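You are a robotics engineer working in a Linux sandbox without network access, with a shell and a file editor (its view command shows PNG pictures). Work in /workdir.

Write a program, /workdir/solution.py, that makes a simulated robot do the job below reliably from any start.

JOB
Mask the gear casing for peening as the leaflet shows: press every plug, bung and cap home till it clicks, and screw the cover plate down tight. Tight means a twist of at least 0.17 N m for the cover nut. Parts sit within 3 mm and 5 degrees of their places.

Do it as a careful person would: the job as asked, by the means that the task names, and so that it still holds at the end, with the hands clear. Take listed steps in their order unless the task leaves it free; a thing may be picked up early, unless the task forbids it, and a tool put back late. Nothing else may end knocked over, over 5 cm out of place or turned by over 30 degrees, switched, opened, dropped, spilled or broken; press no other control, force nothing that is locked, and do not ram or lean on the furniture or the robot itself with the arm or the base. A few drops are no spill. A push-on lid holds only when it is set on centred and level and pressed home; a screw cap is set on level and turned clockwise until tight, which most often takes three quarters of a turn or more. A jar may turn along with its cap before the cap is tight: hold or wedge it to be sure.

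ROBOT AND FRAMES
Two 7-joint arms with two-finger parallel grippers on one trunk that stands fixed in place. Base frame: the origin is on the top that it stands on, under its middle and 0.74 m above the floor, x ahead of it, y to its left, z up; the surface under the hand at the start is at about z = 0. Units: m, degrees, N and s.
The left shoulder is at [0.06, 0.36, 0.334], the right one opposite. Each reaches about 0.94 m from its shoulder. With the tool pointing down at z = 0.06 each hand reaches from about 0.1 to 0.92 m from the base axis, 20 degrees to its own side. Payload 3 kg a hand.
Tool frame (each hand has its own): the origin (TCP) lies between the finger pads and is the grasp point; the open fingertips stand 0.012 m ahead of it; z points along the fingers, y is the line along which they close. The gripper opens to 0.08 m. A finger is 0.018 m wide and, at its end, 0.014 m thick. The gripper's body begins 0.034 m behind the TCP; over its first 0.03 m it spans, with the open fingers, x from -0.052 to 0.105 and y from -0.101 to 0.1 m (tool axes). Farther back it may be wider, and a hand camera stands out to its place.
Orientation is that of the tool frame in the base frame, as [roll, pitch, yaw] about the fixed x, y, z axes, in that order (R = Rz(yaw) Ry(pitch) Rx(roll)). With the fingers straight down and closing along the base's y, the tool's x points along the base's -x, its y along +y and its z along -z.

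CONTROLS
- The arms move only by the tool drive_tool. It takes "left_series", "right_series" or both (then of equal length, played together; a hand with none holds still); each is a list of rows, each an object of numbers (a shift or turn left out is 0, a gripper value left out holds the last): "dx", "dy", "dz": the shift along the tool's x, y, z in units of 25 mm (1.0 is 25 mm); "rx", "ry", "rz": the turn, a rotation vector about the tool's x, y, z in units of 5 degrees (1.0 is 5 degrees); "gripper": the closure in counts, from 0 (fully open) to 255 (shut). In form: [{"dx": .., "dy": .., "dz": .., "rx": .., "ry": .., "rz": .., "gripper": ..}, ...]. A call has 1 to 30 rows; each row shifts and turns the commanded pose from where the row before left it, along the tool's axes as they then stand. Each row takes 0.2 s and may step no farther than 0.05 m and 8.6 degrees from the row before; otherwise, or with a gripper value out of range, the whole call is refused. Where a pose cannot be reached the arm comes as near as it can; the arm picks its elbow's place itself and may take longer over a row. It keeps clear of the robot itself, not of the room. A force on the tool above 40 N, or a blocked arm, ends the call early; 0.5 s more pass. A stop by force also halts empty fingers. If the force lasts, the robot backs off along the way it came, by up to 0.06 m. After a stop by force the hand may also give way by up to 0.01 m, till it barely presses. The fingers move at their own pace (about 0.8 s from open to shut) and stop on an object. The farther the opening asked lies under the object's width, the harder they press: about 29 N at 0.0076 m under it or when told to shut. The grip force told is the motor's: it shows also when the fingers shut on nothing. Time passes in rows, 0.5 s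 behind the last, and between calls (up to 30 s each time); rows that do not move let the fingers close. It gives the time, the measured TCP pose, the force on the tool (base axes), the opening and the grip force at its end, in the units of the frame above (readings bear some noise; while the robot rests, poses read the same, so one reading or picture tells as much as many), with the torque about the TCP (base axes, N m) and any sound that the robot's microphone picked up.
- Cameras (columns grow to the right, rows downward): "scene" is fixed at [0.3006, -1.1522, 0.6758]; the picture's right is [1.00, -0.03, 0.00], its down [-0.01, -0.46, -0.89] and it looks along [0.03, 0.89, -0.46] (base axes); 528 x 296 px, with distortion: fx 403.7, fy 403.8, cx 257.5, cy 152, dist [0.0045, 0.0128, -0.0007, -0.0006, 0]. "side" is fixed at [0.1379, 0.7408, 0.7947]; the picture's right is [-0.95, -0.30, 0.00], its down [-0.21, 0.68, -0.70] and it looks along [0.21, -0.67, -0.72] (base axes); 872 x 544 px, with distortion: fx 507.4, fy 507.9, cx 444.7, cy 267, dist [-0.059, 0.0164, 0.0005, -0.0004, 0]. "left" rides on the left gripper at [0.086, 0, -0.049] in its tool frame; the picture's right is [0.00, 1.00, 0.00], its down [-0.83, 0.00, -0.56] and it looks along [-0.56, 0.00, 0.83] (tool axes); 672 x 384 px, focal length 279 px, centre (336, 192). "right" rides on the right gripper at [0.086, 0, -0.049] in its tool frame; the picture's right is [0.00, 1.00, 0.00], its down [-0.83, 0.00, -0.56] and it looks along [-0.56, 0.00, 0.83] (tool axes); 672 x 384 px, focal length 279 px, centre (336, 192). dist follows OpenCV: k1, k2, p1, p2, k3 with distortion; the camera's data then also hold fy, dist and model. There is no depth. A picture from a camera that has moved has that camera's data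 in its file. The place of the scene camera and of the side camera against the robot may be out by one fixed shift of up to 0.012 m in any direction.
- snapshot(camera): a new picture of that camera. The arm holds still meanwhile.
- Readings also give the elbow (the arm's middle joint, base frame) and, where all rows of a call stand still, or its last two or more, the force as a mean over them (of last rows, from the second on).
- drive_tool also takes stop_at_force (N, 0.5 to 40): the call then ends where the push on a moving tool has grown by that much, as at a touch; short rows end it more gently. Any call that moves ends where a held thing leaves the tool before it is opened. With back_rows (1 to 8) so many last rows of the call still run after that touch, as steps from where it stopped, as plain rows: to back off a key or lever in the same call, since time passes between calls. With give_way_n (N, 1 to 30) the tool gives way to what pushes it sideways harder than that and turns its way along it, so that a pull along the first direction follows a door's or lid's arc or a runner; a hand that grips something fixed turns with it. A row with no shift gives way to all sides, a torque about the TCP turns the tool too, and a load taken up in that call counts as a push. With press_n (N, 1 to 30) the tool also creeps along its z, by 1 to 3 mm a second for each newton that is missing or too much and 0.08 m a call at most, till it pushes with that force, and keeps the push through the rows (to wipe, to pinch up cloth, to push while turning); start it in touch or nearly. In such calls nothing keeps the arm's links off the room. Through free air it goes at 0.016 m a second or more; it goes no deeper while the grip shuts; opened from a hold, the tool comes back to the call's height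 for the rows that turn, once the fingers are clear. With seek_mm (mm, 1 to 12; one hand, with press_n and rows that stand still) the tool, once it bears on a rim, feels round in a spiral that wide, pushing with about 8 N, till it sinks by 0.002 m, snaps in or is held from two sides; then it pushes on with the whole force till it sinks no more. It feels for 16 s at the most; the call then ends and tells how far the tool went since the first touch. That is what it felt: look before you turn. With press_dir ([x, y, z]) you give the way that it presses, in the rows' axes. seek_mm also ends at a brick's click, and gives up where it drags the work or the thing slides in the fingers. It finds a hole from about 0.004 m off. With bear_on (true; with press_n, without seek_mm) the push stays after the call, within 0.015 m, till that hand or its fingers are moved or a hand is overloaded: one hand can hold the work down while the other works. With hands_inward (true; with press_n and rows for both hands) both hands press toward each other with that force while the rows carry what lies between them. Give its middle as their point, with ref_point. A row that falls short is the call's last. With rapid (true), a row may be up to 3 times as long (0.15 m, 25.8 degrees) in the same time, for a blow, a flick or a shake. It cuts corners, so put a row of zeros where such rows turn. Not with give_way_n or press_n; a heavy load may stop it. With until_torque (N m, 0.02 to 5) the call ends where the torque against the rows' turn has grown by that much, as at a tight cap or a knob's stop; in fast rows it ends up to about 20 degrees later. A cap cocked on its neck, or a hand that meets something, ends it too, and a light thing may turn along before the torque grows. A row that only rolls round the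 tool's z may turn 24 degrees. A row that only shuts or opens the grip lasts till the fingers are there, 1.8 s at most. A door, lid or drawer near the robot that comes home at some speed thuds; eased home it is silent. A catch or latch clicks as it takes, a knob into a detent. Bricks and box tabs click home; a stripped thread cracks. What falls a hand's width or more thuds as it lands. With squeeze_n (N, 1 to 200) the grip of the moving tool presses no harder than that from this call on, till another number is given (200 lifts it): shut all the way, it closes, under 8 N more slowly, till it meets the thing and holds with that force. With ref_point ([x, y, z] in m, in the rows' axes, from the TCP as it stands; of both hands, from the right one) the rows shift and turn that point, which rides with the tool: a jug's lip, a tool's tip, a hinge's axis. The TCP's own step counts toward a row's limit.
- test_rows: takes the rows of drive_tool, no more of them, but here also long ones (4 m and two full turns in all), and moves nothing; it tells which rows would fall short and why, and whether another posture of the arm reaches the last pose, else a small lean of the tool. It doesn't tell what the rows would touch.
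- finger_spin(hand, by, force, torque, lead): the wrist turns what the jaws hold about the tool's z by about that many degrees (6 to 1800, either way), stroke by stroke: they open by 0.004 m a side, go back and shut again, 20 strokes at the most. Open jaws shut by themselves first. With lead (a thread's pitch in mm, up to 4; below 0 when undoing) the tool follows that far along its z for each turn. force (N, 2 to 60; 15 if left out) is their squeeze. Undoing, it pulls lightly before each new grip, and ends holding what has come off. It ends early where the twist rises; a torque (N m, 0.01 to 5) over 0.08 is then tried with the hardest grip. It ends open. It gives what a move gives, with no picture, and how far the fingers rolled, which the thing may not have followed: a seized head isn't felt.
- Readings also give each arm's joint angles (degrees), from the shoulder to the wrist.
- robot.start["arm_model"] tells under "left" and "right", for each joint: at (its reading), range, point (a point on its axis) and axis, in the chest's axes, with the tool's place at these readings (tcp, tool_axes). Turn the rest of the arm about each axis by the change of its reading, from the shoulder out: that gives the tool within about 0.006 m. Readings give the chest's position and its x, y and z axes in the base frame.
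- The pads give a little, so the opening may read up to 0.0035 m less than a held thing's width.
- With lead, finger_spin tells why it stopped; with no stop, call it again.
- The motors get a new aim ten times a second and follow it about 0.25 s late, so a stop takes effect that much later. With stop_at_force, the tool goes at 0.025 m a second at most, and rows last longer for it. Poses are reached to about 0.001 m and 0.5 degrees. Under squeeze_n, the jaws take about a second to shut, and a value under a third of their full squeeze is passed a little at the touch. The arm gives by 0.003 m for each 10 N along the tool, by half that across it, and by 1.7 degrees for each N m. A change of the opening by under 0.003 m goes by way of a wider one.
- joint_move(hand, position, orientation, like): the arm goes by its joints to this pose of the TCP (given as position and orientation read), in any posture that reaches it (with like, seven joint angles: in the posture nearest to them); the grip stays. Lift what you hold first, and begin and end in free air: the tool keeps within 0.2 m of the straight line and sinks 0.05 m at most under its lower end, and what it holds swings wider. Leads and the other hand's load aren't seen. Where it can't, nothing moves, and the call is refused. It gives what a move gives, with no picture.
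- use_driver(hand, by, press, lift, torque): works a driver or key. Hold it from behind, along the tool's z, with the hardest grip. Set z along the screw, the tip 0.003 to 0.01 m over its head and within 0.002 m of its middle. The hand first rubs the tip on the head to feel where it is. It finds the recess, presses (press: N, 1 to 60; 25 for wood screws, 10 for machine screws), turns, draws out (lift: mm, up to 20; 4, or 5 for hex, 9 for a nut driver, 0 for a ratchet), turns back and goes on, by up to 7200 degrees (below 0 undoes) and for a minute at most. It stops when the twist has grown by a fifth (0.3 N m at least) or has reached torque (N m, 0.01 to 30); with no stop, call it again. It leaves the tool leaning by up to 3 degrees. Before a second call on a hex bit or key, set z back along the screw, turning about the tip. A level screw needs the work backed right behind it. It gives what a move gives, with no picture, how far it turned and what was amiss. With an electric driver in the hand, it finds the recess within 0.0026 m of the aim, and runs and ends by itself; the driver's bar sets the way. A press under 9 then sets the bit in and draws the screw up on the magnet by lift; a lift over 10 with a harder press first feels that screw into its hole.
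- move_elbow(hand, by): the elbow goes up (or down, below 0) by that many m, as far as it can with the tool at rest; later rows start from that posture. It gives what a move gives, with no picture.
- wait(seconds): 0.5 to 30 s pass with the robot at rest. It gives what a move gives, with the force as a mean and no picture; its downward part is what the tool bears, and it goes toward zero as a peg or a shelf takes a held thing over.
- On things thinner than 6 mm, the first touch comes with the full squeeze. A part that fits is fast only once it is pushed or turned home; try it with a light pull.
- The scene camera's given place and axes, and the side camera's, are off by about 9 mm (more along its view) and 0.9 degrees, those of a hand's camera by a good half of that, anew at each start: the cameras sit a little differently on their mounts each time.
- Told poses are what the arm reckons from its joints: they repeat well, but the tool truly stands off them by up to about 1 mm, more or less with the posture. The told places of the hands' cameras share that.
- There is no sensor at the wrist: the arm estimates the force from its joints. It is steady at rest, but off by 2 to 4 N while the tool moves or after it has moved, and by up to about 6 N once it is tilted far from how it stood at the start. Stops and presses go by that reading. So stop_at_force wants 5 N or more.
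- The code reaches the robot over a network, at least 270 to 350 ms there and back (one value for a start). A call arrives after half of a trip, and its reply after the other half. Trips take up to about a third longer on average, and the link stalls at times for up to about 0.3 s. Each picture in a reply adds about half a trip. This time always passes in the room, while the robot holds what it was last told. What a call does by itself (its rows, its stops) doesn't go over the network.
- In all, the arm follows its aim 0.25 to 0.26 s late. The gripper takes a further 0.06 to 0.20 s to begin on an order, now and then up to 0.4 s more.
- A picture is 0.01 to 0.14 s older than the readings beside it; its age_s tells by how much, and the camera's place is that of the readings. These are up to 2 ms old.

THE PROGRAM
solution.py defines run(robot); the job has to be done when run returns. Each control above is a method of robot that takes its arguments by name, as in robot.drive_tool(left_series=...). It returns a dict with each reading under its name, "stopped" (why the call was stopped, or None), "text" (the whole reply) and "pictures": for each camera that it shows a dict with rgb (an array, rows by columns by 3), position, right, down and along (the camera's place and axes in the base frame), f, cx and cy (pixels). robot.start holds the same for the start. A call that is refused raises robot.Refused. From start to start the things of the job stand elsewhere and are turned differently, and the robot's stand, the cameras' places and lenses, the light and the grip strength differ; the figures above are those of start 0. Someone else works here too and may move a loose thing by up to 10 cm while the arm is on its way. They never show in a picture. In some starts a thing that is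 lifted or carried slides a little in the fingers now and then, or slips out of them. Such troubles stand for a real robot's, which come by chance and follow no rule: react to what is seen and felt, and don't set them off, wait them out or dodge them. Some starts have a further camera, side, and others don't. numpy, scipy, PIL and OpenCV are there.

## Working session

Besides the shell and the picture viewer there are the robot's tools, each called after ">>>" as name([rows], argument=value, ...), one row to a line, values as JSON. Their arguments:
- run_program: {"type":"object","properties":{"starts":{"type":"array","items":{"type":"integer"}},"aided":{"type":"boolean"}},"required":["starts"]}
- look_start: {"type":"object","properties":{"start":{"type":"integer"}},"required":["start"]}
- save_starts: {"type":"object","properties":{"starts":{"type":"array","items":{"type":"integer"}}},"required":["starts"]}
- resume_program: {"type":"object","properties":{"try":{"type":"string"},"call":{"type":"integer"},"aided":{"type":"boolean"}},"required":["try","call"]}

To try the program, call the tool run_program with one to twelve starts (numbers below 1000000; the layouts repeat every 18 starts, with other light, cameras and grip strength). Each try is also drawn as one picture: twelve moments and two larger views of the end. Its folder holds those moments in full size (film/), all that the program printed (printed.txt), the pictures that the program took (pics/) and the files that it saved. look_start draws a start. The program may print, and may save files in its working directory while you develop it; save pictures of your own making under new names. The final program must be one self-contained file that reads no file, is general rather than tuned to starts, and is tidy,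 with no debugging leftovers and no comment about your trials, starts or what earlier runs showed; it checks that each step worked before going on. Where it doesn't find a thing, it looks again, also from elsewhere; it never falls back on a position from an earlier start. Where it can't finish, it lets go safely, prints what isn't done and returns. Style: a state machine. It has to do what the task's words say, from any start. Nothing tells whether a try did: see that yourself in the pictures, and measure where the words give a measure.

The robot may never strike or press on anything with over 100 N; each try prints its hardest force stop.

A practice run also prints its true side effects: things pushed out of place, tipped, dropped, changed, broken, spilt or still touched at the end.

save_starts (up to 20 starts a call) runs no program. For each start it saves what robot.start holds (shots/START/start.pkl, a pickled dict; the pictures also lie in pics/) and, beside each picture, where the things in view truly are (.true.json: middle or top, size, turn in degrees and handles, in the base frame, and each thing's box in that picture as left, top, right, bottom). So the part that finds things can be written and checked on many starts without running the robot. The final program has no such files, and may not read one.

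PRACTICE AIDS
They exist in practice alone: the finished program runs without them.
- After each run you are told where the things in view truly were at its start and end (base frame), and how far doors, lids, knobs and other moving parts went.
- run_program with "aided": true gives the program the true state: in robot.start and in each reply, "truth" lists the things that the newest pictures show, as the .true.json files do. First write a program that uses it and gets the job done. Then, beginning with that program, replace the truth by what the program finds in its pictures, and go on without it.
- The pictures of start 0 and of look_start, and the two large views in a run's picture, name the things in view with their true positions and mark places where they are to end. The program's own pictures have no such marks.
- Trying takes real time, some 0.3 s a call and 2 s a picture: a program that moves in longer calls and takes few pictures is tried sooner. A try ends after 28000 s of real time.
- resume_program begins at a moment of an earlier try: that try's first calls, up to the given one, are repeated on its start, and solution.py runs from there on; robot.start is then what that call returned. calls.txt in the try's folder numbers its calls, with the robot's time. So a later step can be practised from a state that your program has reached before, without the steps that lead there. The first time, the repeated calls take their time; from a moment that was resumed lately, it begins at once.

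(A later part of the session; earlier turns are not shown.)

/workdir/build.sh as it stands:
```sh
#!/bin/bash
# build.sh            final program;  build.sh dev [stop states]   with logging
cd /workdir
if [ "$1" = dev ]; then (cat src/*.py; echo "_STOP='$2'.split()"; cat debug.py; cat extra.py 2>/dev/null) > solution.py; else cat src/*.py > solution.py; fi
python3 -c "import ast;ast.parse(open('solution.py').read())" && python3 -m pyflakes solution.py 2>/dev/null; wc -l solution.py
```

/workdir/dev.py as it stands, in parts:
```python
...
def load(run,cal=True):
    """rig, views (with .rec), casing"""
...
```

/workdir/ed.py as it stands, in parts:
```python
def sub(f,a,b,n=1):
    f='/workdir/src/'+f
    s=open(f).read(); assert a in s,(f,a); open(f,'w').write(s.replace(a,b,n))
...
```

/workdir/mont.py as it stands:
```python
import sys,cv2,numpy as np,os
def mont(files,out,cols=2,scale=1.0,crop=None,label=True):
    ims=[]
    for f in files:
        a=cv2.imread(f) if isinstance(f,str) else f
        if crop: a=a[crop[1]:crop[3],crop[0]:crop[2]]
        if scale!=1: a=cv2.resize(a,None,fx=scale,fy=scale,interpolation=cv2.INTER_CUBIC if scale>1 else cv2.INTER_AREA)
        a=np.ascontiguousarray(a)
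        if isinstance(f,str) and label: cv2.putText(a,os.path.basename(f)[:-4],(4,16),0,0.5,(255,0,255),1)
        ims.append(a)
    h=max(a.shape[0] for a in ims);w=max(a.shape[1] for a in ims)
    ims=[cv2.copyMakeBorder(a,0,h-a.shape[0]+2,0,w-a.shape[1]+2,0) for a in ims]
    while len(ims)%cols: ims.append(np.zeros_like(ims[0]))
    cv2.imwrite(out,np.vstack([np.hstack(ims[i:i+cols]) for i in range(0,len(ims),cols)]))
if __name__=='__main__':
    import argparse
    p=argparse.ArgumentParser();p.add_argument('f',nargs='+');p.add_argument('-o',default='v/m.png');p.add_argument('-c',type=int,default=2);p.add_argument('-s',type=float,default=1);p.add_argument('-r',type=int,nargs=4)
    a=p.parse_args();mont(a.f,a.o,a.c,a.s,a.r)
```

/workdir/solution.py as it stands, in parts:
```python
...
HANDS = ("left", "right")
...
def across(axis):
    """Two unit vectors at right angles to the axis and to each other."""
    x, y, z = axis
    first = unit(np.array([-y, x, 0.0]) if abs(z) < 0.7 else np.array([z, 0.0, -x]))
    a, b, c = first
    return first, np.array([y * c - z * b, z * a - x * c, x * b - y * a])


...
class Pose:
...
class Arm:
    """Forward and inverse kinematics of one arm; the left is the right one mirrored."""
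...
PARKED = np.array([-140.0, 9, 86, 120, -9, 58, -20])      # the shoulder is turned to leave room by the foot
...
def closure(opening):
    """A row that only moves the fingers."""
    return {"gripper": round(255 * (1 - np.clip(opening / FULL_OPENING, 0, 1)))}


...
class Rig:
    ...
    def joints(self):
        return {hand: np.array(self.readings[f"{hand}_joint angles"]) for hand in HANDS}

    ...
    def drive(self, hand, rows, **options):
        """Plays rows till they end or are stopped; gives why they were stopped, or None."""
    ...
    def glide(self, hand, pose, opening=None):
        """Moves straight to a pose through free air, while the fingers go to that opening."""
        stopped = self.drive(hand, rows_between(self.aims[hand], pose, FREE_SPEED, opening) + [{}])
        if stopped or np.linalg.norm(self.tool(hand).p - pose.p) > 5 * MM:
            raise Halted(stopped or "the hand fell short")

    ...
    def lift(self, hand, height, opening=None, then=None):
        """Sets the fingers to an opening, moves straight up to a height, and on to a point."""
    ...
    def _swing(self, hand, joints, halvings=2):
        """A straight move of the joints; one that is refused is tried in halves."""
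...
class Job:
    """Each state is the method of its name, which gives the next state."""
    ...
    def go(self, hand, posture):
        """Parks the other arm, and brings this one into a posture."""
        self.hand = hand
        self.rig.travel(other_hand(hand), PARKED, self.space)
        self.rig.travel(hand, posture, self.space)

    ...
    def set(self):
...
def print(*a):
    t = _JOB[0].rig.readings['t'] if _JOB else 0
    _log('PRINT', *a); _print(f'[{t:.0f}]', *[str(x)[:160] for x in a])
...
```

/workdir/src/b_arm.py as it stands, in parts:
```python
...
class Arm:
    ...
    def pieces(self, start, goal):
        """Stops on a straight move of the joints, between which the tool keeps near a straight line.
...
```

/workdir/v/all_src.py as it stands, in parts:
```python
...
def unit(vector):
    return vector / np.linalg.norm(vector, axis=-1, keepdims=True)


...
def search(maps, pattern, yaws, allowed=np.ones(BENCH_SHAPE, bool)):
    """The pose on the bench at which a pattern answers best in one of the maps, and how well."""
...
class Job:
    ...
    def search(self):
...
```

```bash
cd /workdir; cat src/d_camera.py src/e_shapes.py
```

```text
# ---------------------------------------------------------------- cameras

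BENCH = np.array([[0.0, -0.80], [0.80, 0.95]])   # corners of the area that is searched
MAT_COLOUR = np.array([0.70, 1.0, 0.94])
# Hue from and to, and least saturation, once the picture is balanced on the mat.
COLOURS = {"red": (-15, 15, 0.45), "orange": (15, 31, 0.48), "gold": (31, 84, 0.40),
           "green": (95, 143, 0.36), "blue": (200, 240, 0.48)}
CELL = 2 * MM
BENCH_SHAPE = tuple(np.round((BENCH[1] - BENCH[0]) / CELL).astype(int))


def cell_to_xy(cell):
    return BENCH[0] + np.asarray(cell) * CELL


def within(point, radius):
    """The bench's cells that lie so near to a point."""
    rows, columns = np.ogrid[:BENCH_SHAPE[0], :BENCH_SHAPE[1]]
    row, column = (point[:2] - BENCH[0]) / CELL
    return np.hypot(rows - row, columns - column) * CELL < radius


def grown(mask, pixels):
    """A mask widened by so many pixels, or narrowed by a number below 0."""
    disc = cv2.getStructuringElement(cv2.MORPH_ELLIPSE, (2 * abs(pixels) + 1,) * 2)
    return (cv2.dilate if pixels > 0 else cv2.erode)(mask.astype(np.uint8), disc) > 0


def mean_near(image, weight, blur):
    """The weighted mean of an image round each pixel."""
    weight = weight.astype(np.float32).reshape(weight.shape + (1,) * (image.ndim - 2))
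    total = cv2.GaussianBlur(weight, (0, 0), blur).reshape(weight.shape)
    return cv2.GaussianBlur(image * weight, (0, 0), blur) / (total + 1e-6)


def without_specks(mask):
    """The mask with its small holes filled."""
    _, labels, stats, _ = cv2.connectedComponentsWithStats((~mask).astype(np.uint8), connectivity=4)
    return mask | (stats[:, cv2.CC_STAT_AREA] < 1200)[labels]


def with_glare(mask, glare, least=0.25):
    """The mask with those patches of glare of whose border it makes up that share."""
    count, labels, stats, _ = cv2.connectedComponentsWithStats(grown(glare, 1).view(np.uint8))
    around = cv2.dilate(labels.astype(np.float32), np.ones((3, 3), np.uint8)).astype(int) * (labels == 0)
    share = np.bincount(around[mask], minlength=count) / np.maximum(np.bincount(around.ravel(), minlength=count), 1)
    return mask | ((share > least) & (stats[:, cv2.CC_STAT_AREA] < 5000))[labels] & (labels > 0)


def axes_of(picture):
    return Rotation.from_matrix(np.array([picture["right"], picture["down"], picture["along"]]).T).as_matrix()


class Camera:
    """A hand camera; its mount in the tool frame is the told one until it is calibrated."""

    def __init__(self, hand, picture, tool):
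        self.hand = hand
        self.told = self.mount = tool.inverse().then(Pose(np.array(picture["position"]), axes_of(picture)))
        self.f = picture["f"]
        self.balance = np.ones(3)
        self.centre = np.array([picture["cx"], picture["cy"]]) - 0.5

    def project(self, tool, points):
        """Pixels and depths of points."""
        local = tool.then(self.mount).local(points)
        depth = local[..., 2]
        return local[..., :2] / np.maximum(depth, 1e-3)[..., None] * self.f + self.centre, depth


class View:
    """A picture of a hand camera, with the hand's pose and opening and the balls that fill the robot."""

    def __init__(self, camera, tool, opening, rgb, robot):
        self.camera, self.tool, self.opening, self.rgb, self.robot = camera, tool, opening, rgb, robot
        self.shade = np.log(cv2.GaussianBlur(rgb.mean(2, dtype=np.float32), (0, 0), 0.6) + 25)
        self.mat, self.masks, self._unsure = self._segment()
        self._covers, self._clear = {}, (None, None)

    @property
    def clear(self):
        """A mask of where the robot is well out of the way."""
        if self._clear[0] is not self.camera.mount:
            self._clear = self.camera.mount, 1 - self.hidden(3 * MM)
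        return self._clear[1]

    @cached_property
    def _on_robot(self):
        return self.hidden(MM)

    @cached_property
    def plate_shade(self):
        """Shades in which the mat counts as bright, so that the plate is dark on every ground."""
        red, green, _ = cv2.split(cv2.GaussianBlur(self.rgb * np.float32(self.camera.balance), (0, 0), 0.7))
        return np.log(green + 2.5 * np.maximum(green - red, 0) + 25)

    def black(self):
        """A mask of what is colourless and darker than the mat."""
        green = cv2.GaussianBlur(self.rgb[..., 1], (0, 0), 1.0)
        level = np.median(green[self.mat]) if self.mat.mean() > 0.02 else 100
        return (green < 0.92 * level) & ~self.mat & ~np.any(list(self.masks.values()), axis=0)

    def _segment(self):
        """Masks of the mat, of each colour of part, and of where it is too pale, dark or covered to tell."""
        rgb = cv2.GaussianBlur(self.rgb.astype(np.float32), (0, 0), 0.6)
        red, green, blue = cv2.split(rgb)
        teal = (green > 1.2 * red) & (blue > 1.05 * red) & (green > 0.9 * blue) & (green > 40)
        if teal.mean() > 0.08:
            self.camera.balance = MAT_COLOUR / np.median(rgb[teal] / green[teal, None], axis=0)
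        rgb *= self.camera.balance.astype(np.float32)
        hue, saturation, value = cv2.split(cv2.cvtColor(rgb / 255, cv2.COLOR_RGB2HSV))
        hue = (hue + 30) % 360 - 30
        hue[(self.rgb[..., 0] > 250) & (hue > 31) & (hue < 36)] = 30     # glare shifts orange
        saturation[(green > 230) & (hue > 45) & (saturation > 0.22)] = 1  # and pales brass
        masks, pale = ({name: (hue >= low) & (hue < high) & (saturation > least * share) & (value * saturation > chroma)
                        for name, (low, high, least) in COLOURS.items()} for share, chroma in ((1, 0.06), (0.55, 0.03)))
        for name in ("orange", "gold"):                 # these also form fringes round other parts
            masks[name] &= grown(grown(masks[name], -1), 2)
        least, most = self.rgb.min(2), self.rgb.max(2)
        masks["gold"] = without_specks(reduce(with_glare, (least > 190, (least > 120) & (most > 250)), masks["gold"]))
        pale["gold"] |= with_glare(masks["gold"], (least > 140) & (most > 215), 0.03)
        unsure = {name: grown(np.any([masks[other] for other in masks if other != name], axis=0), 1)
                  | grown(grown(((most < 24) | pale[name]) & ~masks[name], -1), 3) for name in masks}
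        return (abs(hue - 168) < 22) & (saturation > 0.15) & (value > 0.08), masks, unsure

    def cover(self, colour):
        """A mask of the pixels that the colour covers by half or more, and the points of its outline."""
        if colour not in self._covers:
            mask, rgb = self.masks[colour], self.rgb.astype(np.float32)
            core, near = grown(mask, -1), grown(mask, 2)
            rgb -= 0.7 * rgb.mean(2, keepdims=True)
            back = mean_near(rgb, ~near + 1e-3 * ~mask, 2.0)
            step = mean_near(rgb, core + 0.05 * mask, 1.0) - back
            share = ((rgb - back) * step).sum(2) / ((step ** 2).sum(2) + 1e-3)
            share = np.where(core, 1, np.clip(share, 0, 1) * near).astype(np.float32)
            points = []
            for way, (a, b) in zip(np.eye(2), ((share[:, :-1], share[:, 1:]), (share[:-1], share[1:]))):
                at = np.nonzero((a > 0.5) != (b > 0.5))
                points.append(np.c_[at[::-1]] + np.outer((0.5 - a[at]) / (b[at] - a[at]), way))
            self._covers[colour] = (share > 0.5).view(np.uint8), np.vstack(points)
        return self._covers[colour]

    def blind(self, colour, pixels):
        """Which of these pixels say nothing of a part of that colour."""
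        return map_coordinates(self._unsure[colour] | self._on_robot, pixels.T[::-1], order=0, cval=1) > 0

    @property
    def pose(self):
        return self.tool.then(self.camera.mount)

    def project(self, points):
        return self.camera.project(self.tool, points)

    def rays(self, pixels):
        flat = (np.asarray(pixels) - self.camera.centre) / self.camera.f
        return unit(np.concatenate([flat, np.ones(flat.shape[:-1] + (1,))], -1) @ self.pose.R.T)

    def hidden(self, spare):
        """A mask of where the hand's own fingers and the rest of the robot show."""
        outlines = [self.tool.place([[x * (half + spare), side * (self.opening / 2 + y), z + spare]
                                     for z, half, inner, outer in piece
                                     for x in (-1, 1) for y in (inner - spare, outer + spare)])
                    for side in (-1, 1) for piece in zip(FINGER_SHAPE, FINGER_SHAPE[1:])]
        circle = turn(2, np.arange(0, 360, 30))[:, :2, 0]
        outlines += [ball[:3] + ball[3] * circle @ across(unit(ball[:3] - self.pose.p)) for ball in self.robot]
        mask = np.zeros(self.shade.shape, np.uint8)
        for pixels, depth in map(self.project, outlines):
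            if depth.min() > 0.01:
                cv2.fillConvexPoly(mask, cv2.convexHull(np.round(pixels).astype(np.int32)), 1)
        return mask

    def hollow(self, point, reach):
        """The darkest hole in the gold within reach of a point: how dark it is, and its pixel."""
        pixel, depth = self.project(point)
        scale = self.camera.f / max(depth, 0.02)
        size, half = 2 * int(4.8 * MM * scale) + 3, int(reach * scale) + 1
        window = (2 * (half + size) + 1,) * 2
        gold, shade = (cv2.getRectSubPix(image.astype(np.float32), window, np.rint(pixel).tolist())
                       for image in (self.masks["gold"], self.shade))
        shade = cv2.GaussianBlur(shade, (0, 0), 0.5 * MM * scale) * gold
        dark = cv2.morphologyEx(shade, cv2.MORPH_BLACKHAT, cv2.getStructuringElement(cv2.MORPH_ELLIPSE, (size, size)))
        dark *= gold
        offsets = np.moveaxis(np.indices(window)[::-1], 0, -1) - half - size
        peak = np.unravel_index((dark * (np.linalg.norm(offsets, axis=2) <= half)).argmax(), window)
        _, labels = cv2.connectedComponents((dark >= dark[peak] / 2).view(np.uint8))
        return dark[peak], np.rint(pixel) + offsets[labels == labels[peak]].mean(0)

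    def from_above(self, image, z, outside=0.0):
        """An image of this view's size, redrawn on the bench's cells at that height."""
        cam, pose = self.camera, self.pose
        lens = np.array([[cam.f, 0, cam.centre[0]], [0, cam.f, cam.centre[1]], [0, 0, 1]])
        cells = np.c_[[0, CELL, 0], [CELL, 0, 0], np.r_[BENCH[0], z] - pose.p]
        warp = lens @ pose.R.T @ cells
        plan = cv2.warpPerspective(np.asarray(image, np.float32), warp, BENCH_SHAPE[::-1],
                                   flags=cv2.INTER_LINEAR | cv2.WARP_INVERSE_MAP, borderValue=outside)
        rows, columns = np.ogrid[:BENCH_SHAPE[0], :BENCH_SHAPE[1]]
        plan[warp[2, 0] * columns + warp[2, 1] * rows + warp[2, 2] < 0.02] = outside
        return plan

    def shows(self, points):
        """Which points lie in the picture, clear of the robot."""
        pixels, depth = self.project(points)
        return (map_coordinates(self.clear, pixels.T[::-1], order=0) > 0) & (depth > 0.02)

    def edges(self, points, ways, reach, shade):
        """Where the shade turns from dark to bright near these points, going along their ways.

        Gives which points have such an edge, its pixels and its normals.
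        """
        pixels, _ = self.project(points)
        tangent = unit(self.project(points + np.cross(UP, ways) * 0.1 * MM)[0] - pixels + 1e-9)
        normal = tangent[:, ::-1] * [-1, 1]
        normal *= np.sign(((self.project(points + ways * MM)[0] - pixels) * normal).sum(1))[:, None]
        steps = np.arange(-reach, reach + 0.01, 0.25)
        line = pixels[:, None] + normal[:, None] * steps[:, None]
        rise = np.gradient(map_coordinates(shade, line.T[::-1], order=1, mode="nearest").T, axis=1)
        best = rise.argmax(1)
        found = self.shows(points) & (best > 0) & (best < len(steps) - 1) & (rise.max(1) > 0.015)
        return found, line[np.arange(len(best)), best][found], normal[found]


# ------------------------------------------ finding the casing, calibration

def open_edges(seats):
    """Edge points of all openings that are still open, and their ways outward."""
    outlines = [seat.outline() for seat in seats if not seat.filled]
    return tuple(np.vstack(column) for column in zip(*outlines, np.zeros((2, 0, 3))))


def contrast_pattern(points, ways, inside=2 * MM, outside=3 * MM):
    """Points on both sides of an outline, and weights that answer to a dark inside."""
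    return (np.vstack([points - ways * inside, points + ways * outside]),
            np.repeat([-1.0, 1.0], len(points)) / len(points))


def search(maps, pattern, yaws, allowed=np.ones(BENCH_SHAPE, bool)):
    """The pose on the bench at which a pattern answers best in one of the maps, and how well."""
    points, weights = pattern
    half = int(np.linalg.norm(points[:, :2], axis=1).max() / CELL) + 2
    column, row, width, height = cv2.boundingRect(allowed.view(np.uint8))
    corner = np.maximum([row - half, column - half], 0)
    window = np.s_[corner[0]:row + height + half, corner[1]:column + width + half]
    best, found = -np.inf, None
    for yaw in yaws:
        kernel = np.zeros((2 * half + 1,) * 2, np.float32)
        cells = np.round(points @ turn(2, yaw).T / CELL).astype(int) + half
        np.add.at(kernel, (cells[:, 0], cells[:, 1]), weights)
        for plan in maps:
            scores = cv2.filter2D(plan[window], -1, kernel, borderType=cv2.BORDER_CONSTANT) * allowed[window]
            cell = np.unravel_index(scores.argmax(), scores.shape)
            if scores[cell] > best:
                best, found = float(scores[cell]), flat_pose(*cell_to_xy(corner + cell), yaw)
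    return found, best


def shade_map(view, z=HOLE_EDGE_Z, shade=None):
    """The view's shades on the bench's cells at that height; what it doesn't show is left even."""
    shown = view.from_above(view.clear, z)
    shade = view.from_above(view.shade if shade is None else shade, z)
    return np.clip(shade - mean_near(shade, shown, 8), -0.4, 0.4) * (shown > 0.99)


def seeming_casing(view, seats, near, turns=(0,)):
    """Where the casing seems to be for a camera that isn't calibrated, and how well it fits there."""
    pattern, options = contrast_pattern(*open_edges(seats)), []
    for rise in np.arange(-28, 29, 7) * MM:
        pose, score = search([shade_map(view, HOLE_EDGE_Z + rise)], pattern,
                             heading(near.R[:, 0]) + np.array(turns), within(near.p, 0.05))
        options.append((pose.shifted(UP * rise), score))
    return max(options, key=lambda option: option[1])


def find_casing(views, seats):
    """The casing's rough pose, or None. Its large openings give the guesses, and all of them the proof."""
    large = [seat for seat in seats if seat.kind is PLATE or seat.hole > 10 * MM]
    pattern = contrast_pattern(*open_edges(large), 6 * MM, 6 * MM)
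    guesses = sorted(((*search([shade_map(view)], pattern, range(-180, 180, 6)), view) for view in views),
                     key=lambda guess: -guess[1])
    pose, score = max((seeming_casing(view, seats, pose, range(-6, 7, 2)) for pose, _, view in guesses[:4]),
                      key=lambda option: option[1])
    return pose.shifted(-UP * pose.p[2]) if score > 0.22 else None


def casing_shift(view, seats, casing):
    """By how much the casing seems shifted in a close view; that takes up the arm's own error there."""
    points, ways = open_edges(seats)
    points, ways = casing.place(points), ways @ casing.R.T
    covered = grown(np.any(list(view.masks.values()), axis=0), 3).view(np.uint8)
    steep = unit(view.pose.p - points)[:, 2] > 0.62
    chosen = steep & (map_coordinates(covered, view.project(points)[0].T[::-1], order=0) == 0)
    points, ways, shift = points[chosen], ways[chosen], np.zeros(3)
    for reach in (5, 3, 2) if len(points) else ():
        found, pixels, normal = view.edges(points + shift, ways, reach, view.shade)

        def misfit(values):
            moved, _ = view.project(points[found] + np.r_[values, 0] * MM)
            return np.r_[((moved - pixels) * normal).sum(1), values]

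        shift[:2] = least_squares(misfit, shift[:2] / MM, loss="cauchy", f_scale=0.7).x * MM
    return shift


def calibrate(views, seats, casing):
    """Fits the cameras' mounts and the casing's pose to the edges of its openings.

    Gives the pose and the median misfit in pixels.
    """
    cameras = list({view.camera.hand: view.camera for view in views}.values())
    points, ways = open_edges(seats)
    guesses = {}
    for view in views:
        guess, score = seeming_casing(view, seats, casing)
        if score > 0.15:
            guesses[view] = guess

    def apply(values):
        for camera, change in zip(cameras, values[3:].reshape(-1, 6)):
            camera.mount = camera.told.then(
                Pose(change[:3] * MM, from_rotvec(np.radians(change[3:] / 10))))
        return flat_pose(values[0] * MM, values[1] * MM, values[2])

    def misfit(values, seen):
        placed = apply(values).place(points)
        return np.concatenate([((view.project(placed[found])[0] - pixels) * normal).sum(1)
                               for view, (found, pixels, normal) in seen.items()] + [values[3:] * 0.1])

    values = np.r_[casing.p[:2] / MM, heading(casing.R[:, 0]), np.zeros(6 * len(cameras))]
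    for reach in (5, 4, 3, 2, 2):
        seen = {view: view.edges(guess.place(points), ways @ guess.R.T, reach, view.shade)
                for view, guess in guesses.items()}
        fit = least_squares(misfit, values, args=(seen,), loss="soft_l1", f_scale=0.5, max_nfev=30)
        values = fit.x
        guesses = dict.fromkeys(guesses, apply(values))
    return apply(values), float(np.median(abs(fit.fun)))


# ------------------------------------------------ fitting parts to pictures

HELD_SWINGS = np.array([0, -15, 15, -30, 30, -50, 50])
PLATE_SPREAD = (8, 8, 0.15, 0.1, 0.1, 5)
BORE_DEPTH = 0.9 * MM      # how deep in a bore the middle of its dark patch lies


@dataclass
class Sight:
    """Rays that graze a part's outline, with how far each may be off and how much it counts.

    A ray into the bore of the part's end comes twice, with a normal for each way that it may be off.
    """
    eyes: np.ndarray
    rays: np.ndarray
    normals: np.ndarray
    errors: np.ndarray
    weights: np.ndarray

    @staticmethod
    def of(view, pixels, point, bore=None):
        """Each view's outline counts as eight rays, however many it has."""
        rays = view.rays(pixels[::len(pixels) // 160 + 1])
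        normals, weights = np.zeros_like(rays), np.full(len(rays), 8 / max(len(rays), 30))
        if bore is not None:
            ray = view.rays(bore)
            rays, normals, weights = np.vstack([rays, ray, ray]), np.vstack([normals, *across(ray)]), np.r_[weights, 4, 4]
        error = 3.2 * MM * np.linalg.norm(point - view.pose.p)
        return Sight(np.tile(view.pose.p, (len(rays), 1)), rays, normals, np.full(len(rays), error), weights)

    @staticmethod
    def joined(sights):
        return Sight(*(np.concatenate(column) for column in zip(*(vars(s).values() for s in sights))))

    def only(self, chosen):
        return Sight(*(column[chosen] for column in vars(self).values()))

    @property
    def bores(self):
        return self.normals.any(1)

    def misses(self, kind, middles, axes):
        """By how much each ray is off, for one pose of a round part or many."""
        ends = -np.sign(axes @ self.rays.T) * (axes @ self.normals.T) * (kind.length / 2 - BORE_DEPTH)
        return np.where(self.bores, middles @ self.normals.T + ends - (self.eyes * self.normals).sum(1),
                        misses(kind, middles, axes, self.eyes, self.rays))

    def doubt(self, kind, middles, axes):
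        """What the rays into the bore take off each pose's score."""
        off = abs(self.misses(kind, middles, axes)[:, self.bores])
        return np.minimum(off / (3 * MM), 1).sum(1) / max(off.shape[1], 2) * 0.25


@dataclass(eq=False)
class Part:
    """A part, by the pose of its middle, and the sights that this pose rests on."""
    kind: Kind
    pose: Pose
    sights: list = field(default_factory=list)
    examined: bool = False   # it was looked at closely from two sides
    proof: float = 0.0       # how surely a cap's open end, or a nut's collar, is where the pose has it

    @property
    def axis(self):
        return self.pose.R[:, 2]

    @property
    def tilt(self):
        return angle_between(self.axis, UP)

    @property
    def upturned(self):
        """Its pose when it is turned over about the middle of its handle."""
        return self.pose.then(Pose(UP * (self.kind.handle[:2].sum() - self.kind.length), turn(0, 180)))

    def skin(self):
        return self.pose.place(skin_of(self.kind))

    def misses(self, view, pixels):
        rays = view.rays(pixels)
        return misses(self.kind, self.pose.p, self.axis, np.broadcast_to(view.pose.p, rays.shape), rays)


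def pose_along(middle, axis):
    return Pose(np.array(middle), np.column_stack([*across(axis), axis]))


def box_skin(low, high, spacing):
    """Points on the faces of a box."""
    lines = [np.linspace(a, b, int(np.ceil((b - a) / spacing)) + 1) for a, b in zip(low, high)]
    points = np.stack(np.meshgrid(*lines), -1).reshape(-1, 3)
    return points[((points == low) | (points == high)).any(1)]


@lru_cache
def skin_of(kind):
    """Points on a part's surface, from its middle."""
    if kind is PLATE:
        return box_skin(-PLATE_HALF, PLATE_HALF, MM)
    circles = [(radius, z) for low, high, radius in kind.rings
               for z in np.linspace(low, high, int((high - low) / MM) + 2)]
    circles += [(r, z) for low, high, radius in kind.rings
                for r in np.arange(MM / 2, radius, MM) for z in (low, high)]
    return np.vstack([turn(2, np.linspace(0, 360, int(7 * r / MM) + 2))[:, :, 0] * r
                      + [0, 0, z - kind.length / 2] for r, z in circles])


def lowest_of(kind, axes):
    """How far under its middle a round part reaches."""
    up = axes[..., 2:]
    ends = np.r_[kind.rings[:, 0], kind.rings[:, 1]] - kind.length / 2
    return (np.tile(kind.rings[:, 2], 2) * np.sqrt(np.maximum(1 - up ** 2, 0)) - ends * up).max(-1)


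def misses(kind, middles, axes, eyes, rays):
    """By how much each ray misses a round part, for one pose or many; below 0 where it hits."""
    cos = axes @ rays.T
    sin = np.sqrt(np.maximum(1 - cos ** 2, 1e-10))
    side = abs(axes @ np.cross(rays, eyes).T - np.cross(middles, axes) @ rays.T) / sin + 1e-7
    along = (axes @ eyes.T - (axes * middles).sum(-1, keepdims=True)
             - cos * ((eyes * rays).sum(1) - middles @ rays.T)) / sin
    nearest = np.inf
    for low, high, radius in kind.rings:
        minor = np.maximum(radius * abs(cos), MM)
        straight = np.maximum((high - low) / 2 * sin + radius * abs(cos) - minor, 0)
        beyond = np.maximum(abs(along - (low + high - kind.length) / 2 * sin) - straight, 0) / minor
        size = np.sqrt((side / radius) ** 2 + beyond ** 2)
        slope = np.sqrt((side / radius ** 2) ** 2 + (beyond / minor) ** 2)
        nearest = np.minimum(nearest, size * (size - 1) / slope)
    return nearest


def fit_round(kind, middles, axes, sight, prior, slack=(8, 6, 4, 3, 2, 1.5, 1.5, 1.5, 1.5)):
    """Moves each of several poses of a round part till its outline lies on the sight's rays.

    The prior gives further misfits for poses; slack is what counts as an outlier in each round.
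    """
    for allowed in slack:
        first = unit(np.cross(axes, [0.31, 0.53, 0.79]))
        shifts, leans = np.zeros((2, 6) + axes.shape)
        shifts[1:4] = np.eye(3)[:, None] * MM
        leans[4:] = np.array([first, np.cross(axes, first)]) / 15
        moved = middles + 0.05 * shifts, unit(axes + 0.05 * leans)
        outline = sight.misses(kind, *moved) / sight.errors
        beliefs = prior(*moved)
        weights = np.c_[sight.weights / (1 + (outline[0] / allowed) ** 2) ** 2,
                        1 / (1 + (beliefs[0] / 3) ** 2)]
        misfit = np.concatenate([outline, beliefs], -1)
        slopes = ((misfit[1:] - misfit[0]) / 0.05).transpose(1, 0, 2)
        weighted = slopes * weights[:, None]
        step = -np.linalg.solve(weighted @ slopes.transpose(0, 2, 1) + 0.02 * np.eye(5),
                                weighted @ misfit[0, :, :, None])[..., 0]
        step /= np.maximum(1, abs(step).max(1, keepdims=True) / 5)
        middles = middles + np.einsum("hk,khi->hi", step, shifts[1:])
        axes = unit(axes + np.einsum("hk,khi->hi", step, leans[1:]))
    return middles, axes


def staying(middles, axes, spread):
    """A prior for fits: the parts keep their axes, and their middles within that spread."""
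    return lambda moved, leaned: np.concatenate([(moved - middles) / spread, (leaned - axes) / 0.02], -1)


def collar_proof(nut, sight):
    """How much better a nut's pose than the upturned one puts its bore within the outline of one view."""
    poses = nut.pose, nut.upturned
    middles, axes = np.array([pose.p for pose in poses]), np.array([pose.R[:, 2] for pose in poses])
    middles, axes = fit_round(NUT, middles, axes, sight.only(~sight.bores), staying(middles, axes, [1, 1, 0.1 * MM]))
    own, other = np.linalg.norm(sight.misses(NUT, middles, axes)[:, sight.bores], axis=1)
    return (other - own) * MM / sight.errors[0] ** 2


def opening_proof(cap, view):
    """How well a view agrees that the dark hole is at the cap's lower end and none at the other."""
    toward = view.pose.p - cap.pose.p
    facing = cap.axis @ unit(toward)
    end = cap.pose.p + np.sign(facing) * cap.axis * cap.kind.length / 2
    if abs(facing) < 0.3 or not view.shows(end[None])[0]:
        return 0.0
    return facing * (0.2 - min(view.hollow(end, 2.4 * MM)[0], 0.4)) / (toward @ toward)


def squared(held, kind):
    """A part's pose in the tool frame once the pads have centred it and, unless they hold it
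    by its ends, turned it square to them."""
    held = leaned(held, held.p * [1, 0, 1], unit(held.R[:, 2] * [1, abs(held.R[1, 2]) > 0.85, 1]))
    if kind is PLATE:
        width = np.array([0, np.sign(held.R[1, 0]), 0])
        held.R = np.column_stack([width, np.cross(held.R[:, 2], width), held.R[:, 2]])
    return held


def slips_of(pose, tool):
    """The middles and axes to which a part may have slipped between the pads, and how unlikely each is."""
    down, aside, swing = np.array(list(product(np.arange(-3, 12, 0.5), range(-4, 5, 2), HELD_SWINGS))).T
    sideways = unit(np.cross(tool.R[:, 1], UP))
    slides = (np.outer(aside, sideways) + np.outer(down, np.cross(tool.R[:, 1], sideways))) * MM
    swings = tool.R @ turn(1, swing) @ tool.R.T
    return (swings @ (pose.p - tool.p) + tool.p + slides, swings @ pose.R[:, 2],
            0.007 * abs(down) + 0.04 * abs(aside) + 0.1 * (swing != 0) + 0.001 * abs(swing))


def resting_axes(kind):
    """The ways in which a round part may rest: upright first."""
    lying = [turn(2, np.arange(0, 360, 45)) @ turn(1, tilt)[:, 2] for tilt in kind.lying]
    return np.vstack([UP, *lying, -UP])


def plate_edges(pose, eye):
    """Points on the plate's outline as it shows from there, and the ways outward."""
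    ways = np.repeat([[1, 0, 0], [-1, 0, 0], [0, 1, 0], [0, -1, 0]], 12, axis=0)
    points = (ways + ways[:, [1, 0, 2]] * np.tile(np.linspace(-0.88, 0.88, 12), 4)[:, None]) * PLATE_HALF
    faces_eye = ((pose.local(eye) - points) * ways).sum(1) > 0
    points[:, 2] = np.where(faces_eye, -PLATE_HALF[2], PLATE_HALF[2])
    return points, ways


def fit_plate(views, pose, spread, reaches=(5, 3, 2)):
    """Fits the plate to its edges; spread is how far it may move, in mm and degrees about its axes.

    Gives its pose and the share of its outline that was found there.
    """
    start, values = pose, np.zeros(6)

    def moved(change):
        return start.then(Pose(change[:3] * MM, from_rotvec(np.radians(change[3:]))))

    def misfit(change, seen):
        return np.concatenate([((view.project(moved(change).place(points))[0] - pixels) * normal).sum(1)
                               for view, points, pixels, normal in seen] + [change / spread])

    for reach in reaches:
        seen, limits, shown = [], [], 0
        for view in views:
            points, ways = plate_edges(pose, view.pose.p)
            scale = view.camera.f * MM / np.linalg.norm(pose.p - view.pose.p)
            found, pixels, normal = view.edges(pose.place(points), ways @ pose.R.T,
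                                               reach * max(scale, 0.8), view.plate_shade)
            seen.append((view, points[found], pixels, normal))
            limits += [max(1.2, scale)] * len(pixels)
            shown += view.shows(pose.place(points)).sum()
        fit = least_squares(misfit, values, args=(seen,), loss="soft_l1", f_scale=0.5, max_nfev=20)
        values, pose = fit.x, moved(fit.x)
    return pose, (abs(fit.fun[:-6]) < limits).sum() / max(shown, 16)


def settle_plate(views, pose):
    """Fits the lying plate from several places round a rough pose, since its shadow has edges too."""
    best = fit_plate(views, pose, PLATE_SPREAD, (5, 4, 3, 2))
    for way in (pose.R[:, 0] * 7 * MM, pose.R[:, 1] * 9 * MM):
        others = [fit_plate(views, best[0].shifted(way * sign), PLATE_SPREAD, (5, 4, 3, 2)) for sign in (-1, 1)]
        best = max([best] + others, key=lambda fit: fit[1])
    return best
```

```bash
cd /workdir; python3 - <<'E'
from ed import *
sub('e_shapes.py','''            rays, normals, weights = np.vstack([rays, ray, ray]), np.vstack([normals, *across(ray)]), np.r_[weights, 4, 4]
''','''            rays, normals = np.vstack([rays, ray, ray]), np.vstack([normals, *across(ray)])
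            weights = np.r_[weights, 4, 4]
''')
E
awk 'length>120{print FILENAME":"FNR": "length}' src/*.py
(cat src/*.py; cat <<'E'

def run(robot):
    job = Job(robot); rig = job.rig; arm = rig.arms['right']
    for hand in HANDS:
        tool = rig.tool(hand)
        rig.glide(hand, Pose(np.array([min(tool.p[0], 0.42), tool.p[1], max(tool.p[2], 0.34)]), tool.R))
    job.go('right', PARKED)
    a = np.array([-100,8,81,123,-8,54,-41.]); g = np.array([52,35,29,101,-15,55,-93.])
    rig._swing('right', a)
    for name, stops in (('pieces', arm.pieces(a, g)), ('back', arm.pieces(g, a)), ('direct', [g])):
        try:
            for s in stops: rig._swing('right', s)
            print(name, len(stops), 'ok', np.round(rig.joints['right']))
        except Halted as h:
            print(name, len(stops), 'halted', str(h)[:80], np.round(rig.tool('right').p * 1000), np.round(rig.joints['right']))
E
) > solution.py
```

```text
(no output)
```

>>> run_program(starts=[257], aided=true)

```text
start 257: the program ran to its end; ended at 39 s after 12 calls; force stops 0; side effects: none; picture: runs/032_start257/film.png
truly, at the start (base frame, m): cover plate middle [0.305, -0.117, 0.009], turned 1.0 degrees; small plug middle [0.44, 0.529, 0.017], turned -73.0 degrees; small plug middle [0.218, 0.268, 0.01], turned -72.0 degrees; small plug middle [0.27, 0.589, 0.017], turned 127.0 degrees; small plug middle [0.237, 0.506, 0.017], turned 18.0 degrees; small plug middle [0.202, 0.34, 0.017], turned 178.0 degrees; small plug middle [0.17, 0.263, 0.008], turned 97.0 degrees; wide plug middle [0.482, 0.497, 0.017], turned 167.0 degrees; wide plug middle [0.472, 0.351, 0.011], turned 152.0 degrees; large bung middle [0.165, 0.005, 0.017], turned 97.0 degrees; small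 bung middle [0.444, -0.196, 0.021], turned 91.0 degrees; stud cap middle [0.146, -0.089, 0.011], turned -103.0 degrees; stud cap middle [0.512, 0.024, 0.011], turned -79.0 degrees; stud cap middle [0.466, 0.256, 0.011], turned 19.0 degrees; stud cap middle [0.294, -0.249, 0.015], turned 26.0 degrees; cover nut middle [0.394, -0.302, 0.008], turned 69.0 degrees
truly, at the end (base frame, m): cover plate middle [0.305, -0.117, 0.009], turned 1.0 degrees; small plug middle [0.44, 0.529, 0.017], turned -73.0 degrees; small plug middle [0.218, 0.268, 0.01], turned -72.0 degrees; small plug middle [0.27, 0.589, 0.017], turned 127.0 degrees; small plug middle [0.237, 0.506, 0.017], turned 18.0 degrees; small plug middle [0.202, 0.34, 0.017], turned 178.0 degrees; small plug middle [0.17, 0.263, 0.008], turned 97.0 degrees; wide plug middle [0.482, 0.497, 0.017], turned 167.0 degrees; wide plug middle [0.472, 0.351, 0.011], turned 152.0 degrees; large bung middle [0.165, 0.005, 0.017], turned 97.0 degrees; small bung middle [0.444, -0.196, 0.021], turned 91.0 degrees; stud cap middle [0.146, -0.089, 0.011], turned -103.0 degrees; stud cap middle [0.512, 0.024, 0.011], turned -79.0 degrees; stud cap middle [0.466, 0.256, 0.011], turned 19.0 degrees; stud cap middle [0.294, -0.249, 0.015], turned 26.0 degrees; cover nut middle [0.394, -0.302, 0.008], turned 69.0 degrees
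pieces 2 ok [ 51.  35.  30. 101. -16.  55. -92.]
back 2 ok [-98.   6.  78. 123.  -6.  54. -43.]
direct 1 ok [ 51.  35.  30. 101. -16.  55. -93.]
```

```bash
cd /workdir; (cat src/*.py; cat <<'E'

def run(robot):
    job = Job(robot); rig = job.rig; arm = rig.arms['right']
    for hand in HANDS:
        tool = rig.tool(hand)
        rig.glide(hand, Pose(np.array([min(tool.p[0], 0.42), tool.p[1], max(tool.p[2], 0.34)]), tool.R))
    job.go('right', PARKED)
    rig.drive('right', [closure(0.0236)])
    a0 = np.array([-100,8,81,123,-8,54,-41.]); g0 = np.array([52,35,29,101,-15,55,-93.])
    rig._swing('right', a0); rng = np.random.default_rng(1)
    for i in range(7):
        a = a0 + rng.uniform(-.7, .7, 7); g = g0 + rng.uniform(-.5, .5, 7)
        for name in ('pieces', 'direct'):
            for s in arm.pieces(rig.joints['right'], a): rig._swing('right', s)
            t = rig.readings['t']
            try:
                for s in (arm.pieces(a, g) if name == 'pieces' else [g]): rig._swing('right', s)
                print(i, name, 'ok %.1f s' % (rig.readings['t'] - t))
            except Halted as h:
                print(i, name, 'halted', np.round(rig.tool('right').p * 1000), np.round(rig.joints['right']))
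                rig.lift('right', 0.3)
E
) > solution.py
```

```text
(no output)
```

>>> run_program(starts=[257], aided=true)

```text
start 257: the program ran to its end; ended at 183 s after 56 calls; force stops 0; side effects: none; picture: runs/033_start257/film.png
truly, at the start (base frame, m): cover plate middle [0.305, -0.117, 0.009], turned 1.0 degrees; small plug middle [0.44, 0.529, 0.017], turned -73.0 degrees; small plug middle [0.218, 0.268, 0.01], turned -72.0 degrees; small plug middle [0.27, 0.589, 0.017], turned 127.0 degrees; small plug middle [0.237, 0.506, 0.017], turned 18.0 degrees; small plug middle [0.202, 0.34, 0.017], turned 178.0 degrees; small plug middle [0.17, 0.263, 0.008], turned 97.0 degrees; wide plug middle [0.482, 0.497, 0.017], turned 167.0 degrees; wide plug middle [0.472, 0.351, 0.011], turned 152.0 degrees; large bung middle [0.165, 0.005, 0.017], turned 97.0 degrees; small bung middle [0.444, -0.196, 0.021], turned 91.0 degrees; stud cap middle [0.146, -0.089, 0.011], turned -103.0 degrees; stud cap middle [0.512, 0.024, 0.011], turned -79.0 degrees; stud cap middle [0.466, 0.256, 0.011], turned 19.0 degrees; stud cap middle [0.294, -0.249, 0.015], turned 26.0 degrees; cover nut middle [0.394, -0.302, 0.008], turned 69.0 degrees
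truly, at the end (base frame, m): cover plate middle [0.305, -0.117, 0.009], turned 1.0 degrees; small plug middle [0.44, 0.529, 0.017], turned -73.0 degrees; small plug middle [0.218, 0.268, 0.01], turned -72.0 degrees; small plug middle [0.27, 0.589, 0.017], turned 127.0 degrees; small plug middle [0.237, 0.506, 0.017], turned 18.0 degrees; small plug middle [0.202, 0.34, 0.017], turned 178.0 degrees; small plug middle [0.17, 0.263, 0.008], turned 97.0 degrees; wide plug middle [0.482, 0.497, 0.017], turned 167.0 degrees; wide plug middle [0.472, 0.351, 0.011], turned 152.0 degrees; large bung middle [0.165, 0.005, 0.017], turned 97.0 degrees; small bung middle [0.444, -0.196, 0.021], turned 91.0 degrees; stud cap middle [0.146, -0.089, 0.011], turned -103.0 degrees; stud cap middle [0.489, 0.033, 0.011], turned 25.0 degrees; stud cap middle [0.466, 0.256, 0.011], turned 19.0 degrees; stud cap middle [0.294, -0.249, 0.015], turned 26.0 degrees; cover nut middle [0.394, -0.302, 0.008], turned 69.0 degrees
0 pieces ok 6.2 s
0 direct ok 5.2 s
1 pieces ok 6.2 s
1 direct ok 5.2 s
2 pieces ok 6.3 s
2 direct ok 5.2 s
3 pieces ok 6.2 s
3 direct ok 5.2 s
4 pieces ok 6.2 s
4 direct ok 5.2 s
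5 pieces ok 6.2 s
5 direct ok 5.3 s
6 pieces ok 6.2 s
6 direct ok 5.2 s
```

```bash
cd /workdir; cat > t66.py <<'E'
from dev import *
import re
rig,V,casing=load('031_start257')
for f in sorted(glob.glob('runs/0[1-3]*/log.txt')):
    last={}
    for l in open(f):
        m=re.search(r't([\d.]+) (drive|joint)\d* (.) \[(.*?)\] q \[(.*?)\]',l)
        if not m: continue
        q=np.array(m.group(5).split(),float);h='left' if m.group(3)=='l' else 'right';p=np.array(m.group(4).split(),float)
        e=re.search(r' e \[(.*?)\]',l)
        if m.group(2)=='joint' and 'stopped' in l and h in last and e:
            goal=p-np.array(e.group(1).split(),float);a,pa=last[h];arm=rig.arms[h]
            if abs(q-a).max()>12:
                S=np.linspace(1,8,700);P=np.array([arm.tool(a+s*(q-a)).p*1000 for s in S]);d=np.linalg.norm(P-goal,axis=1);i=d.argmin()
                W=np.array([arm.tool(a+s*(q-a)).p*1000 for s in np.linspace(0,S[i],17)]);u=unit(goal-pa);bow=np.linalg.norm(np.cross(W-pa,u),axis=1).max()
                print(f[5:-8],'t',m.group(1),'moved %.0f deg, share %.2f, line misses the goal by %.0f mm, bow %.0f'%(abs(q-a).max(),1/S[i],d[i],bow),l.split('stopped')[1][:45].strip())
        last[h]=(q,p)
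E
python3 t66.py
```

```text
019_start19 t 1055.6 moved 33 deg, share 1.00, line misses the goal by 6 mm, bow 18 (right): the held thing left the tool
019_start22 t 79.9 moved 21 deg, share 0.14, line misses the goal by 116 mm, bow 137 (right): the force on the tool passed its li
024_start38 t 147.8 moved 37 deg, share 0.88, line misses the goal by 4 mm, bow 16 (right): the held thing left the tool
028_start112 t 593.3 moved 36 deg, share 0.56, line misses the goal by 6 mm, bow 25 (left): the held thing left the tool
028_start115 t 482.3 moved 47 deg, share 0.97, line misses the goal by 3 mm, bow 10 (right): the held thing left the tool
028_start116 t 1143.8 moved 35 deg, share 0.51, line misses the goal by 9 mm, bow 143 (left): the held thing left the tool
028_start117 t 1168.9 moved 48 deg, share 0.81, line misses the goal by 2 mm, bow 45 (left): the held thing left the tool
029_start127 t 1061.8 moved 46 deg, share 0.78, line misses the goal by 4 mm, bow 27 (right): the held thing left the tool
030_start208 t 939.5 moved 88 deg, share 1.00, line misses the goal by 15 mm, bow 14 (right): the held thing left the tool
031_start257 t 1284.5 moved 81 deg, share 0.44, line misses the goal by 109 mm, bow 201 (right): the force on the tool passed its li
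```

```bash
cd /workdir; ./build.sh
cat > chk.py <<'E'
import ast,re,collections
s=open('/workdir/solution.py').read();t=ast.parse(s)
cnt=collections.Counter(re.findall(r'[A-Za-z_]\w*',re.sub(r'"""[\s\S]*?"""|#.*','',s)))
names=set()
for n in ast.walk(t):
    if isinstance(n,(ast.FunctionDef,ast.ClassDef)): names.add(n.name)
    if isinstance(n,(ast.Import,ast.ImportFrom)): names|={a.asname or a.name for a in n.names}
    if isinstance(n,ast.Name) and isinstance(n.ctx,ast.Store): names.add(n.id)
    if isinstance(n,ast.Attribute) and isinstance(n.ctx,ast.Store): names.add(n.attr)
print('once:',sorted(x for x in names if cnt[x]<2))
for f in ast.walk(t):
    if isinstance(f,ast.FunctionDef):
        st={n.id for n in ast.walk(f) if isinstance(n,ast.Name) and isinstance(n.ctx,ast.Store)}|{a.arg for a in f.args.args}
        ld={n.id for n in ast.walk(f) if isinstance(n,ast.Name) and isinstance(n.ctx,ast.Load)}
        if st-ld-{'_','self'}: print(f.name,st-ld-{'_','self'})
print('long',[i+1 for i,l in enumerate(s.split('\n')) if len(l)>120]);print('blank3',[s[:m.start()].count('\n') for m in re.finditer(r'\n\n\n\n',s)])
print(re.findall(r'(?i).*(?:truth|open\(|pickle|start \d|trial|earlier run|debug).*',s))
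E
python3 chk.py
```

```text
2396 solution.py
once: ['approach', 'carry', 'choose', 'finish', 'inspect', 'lay', 'press', 'recover', 'release', 'replan', 'set', 'survey', 'tighten']
long []
blank3 []
[]
```

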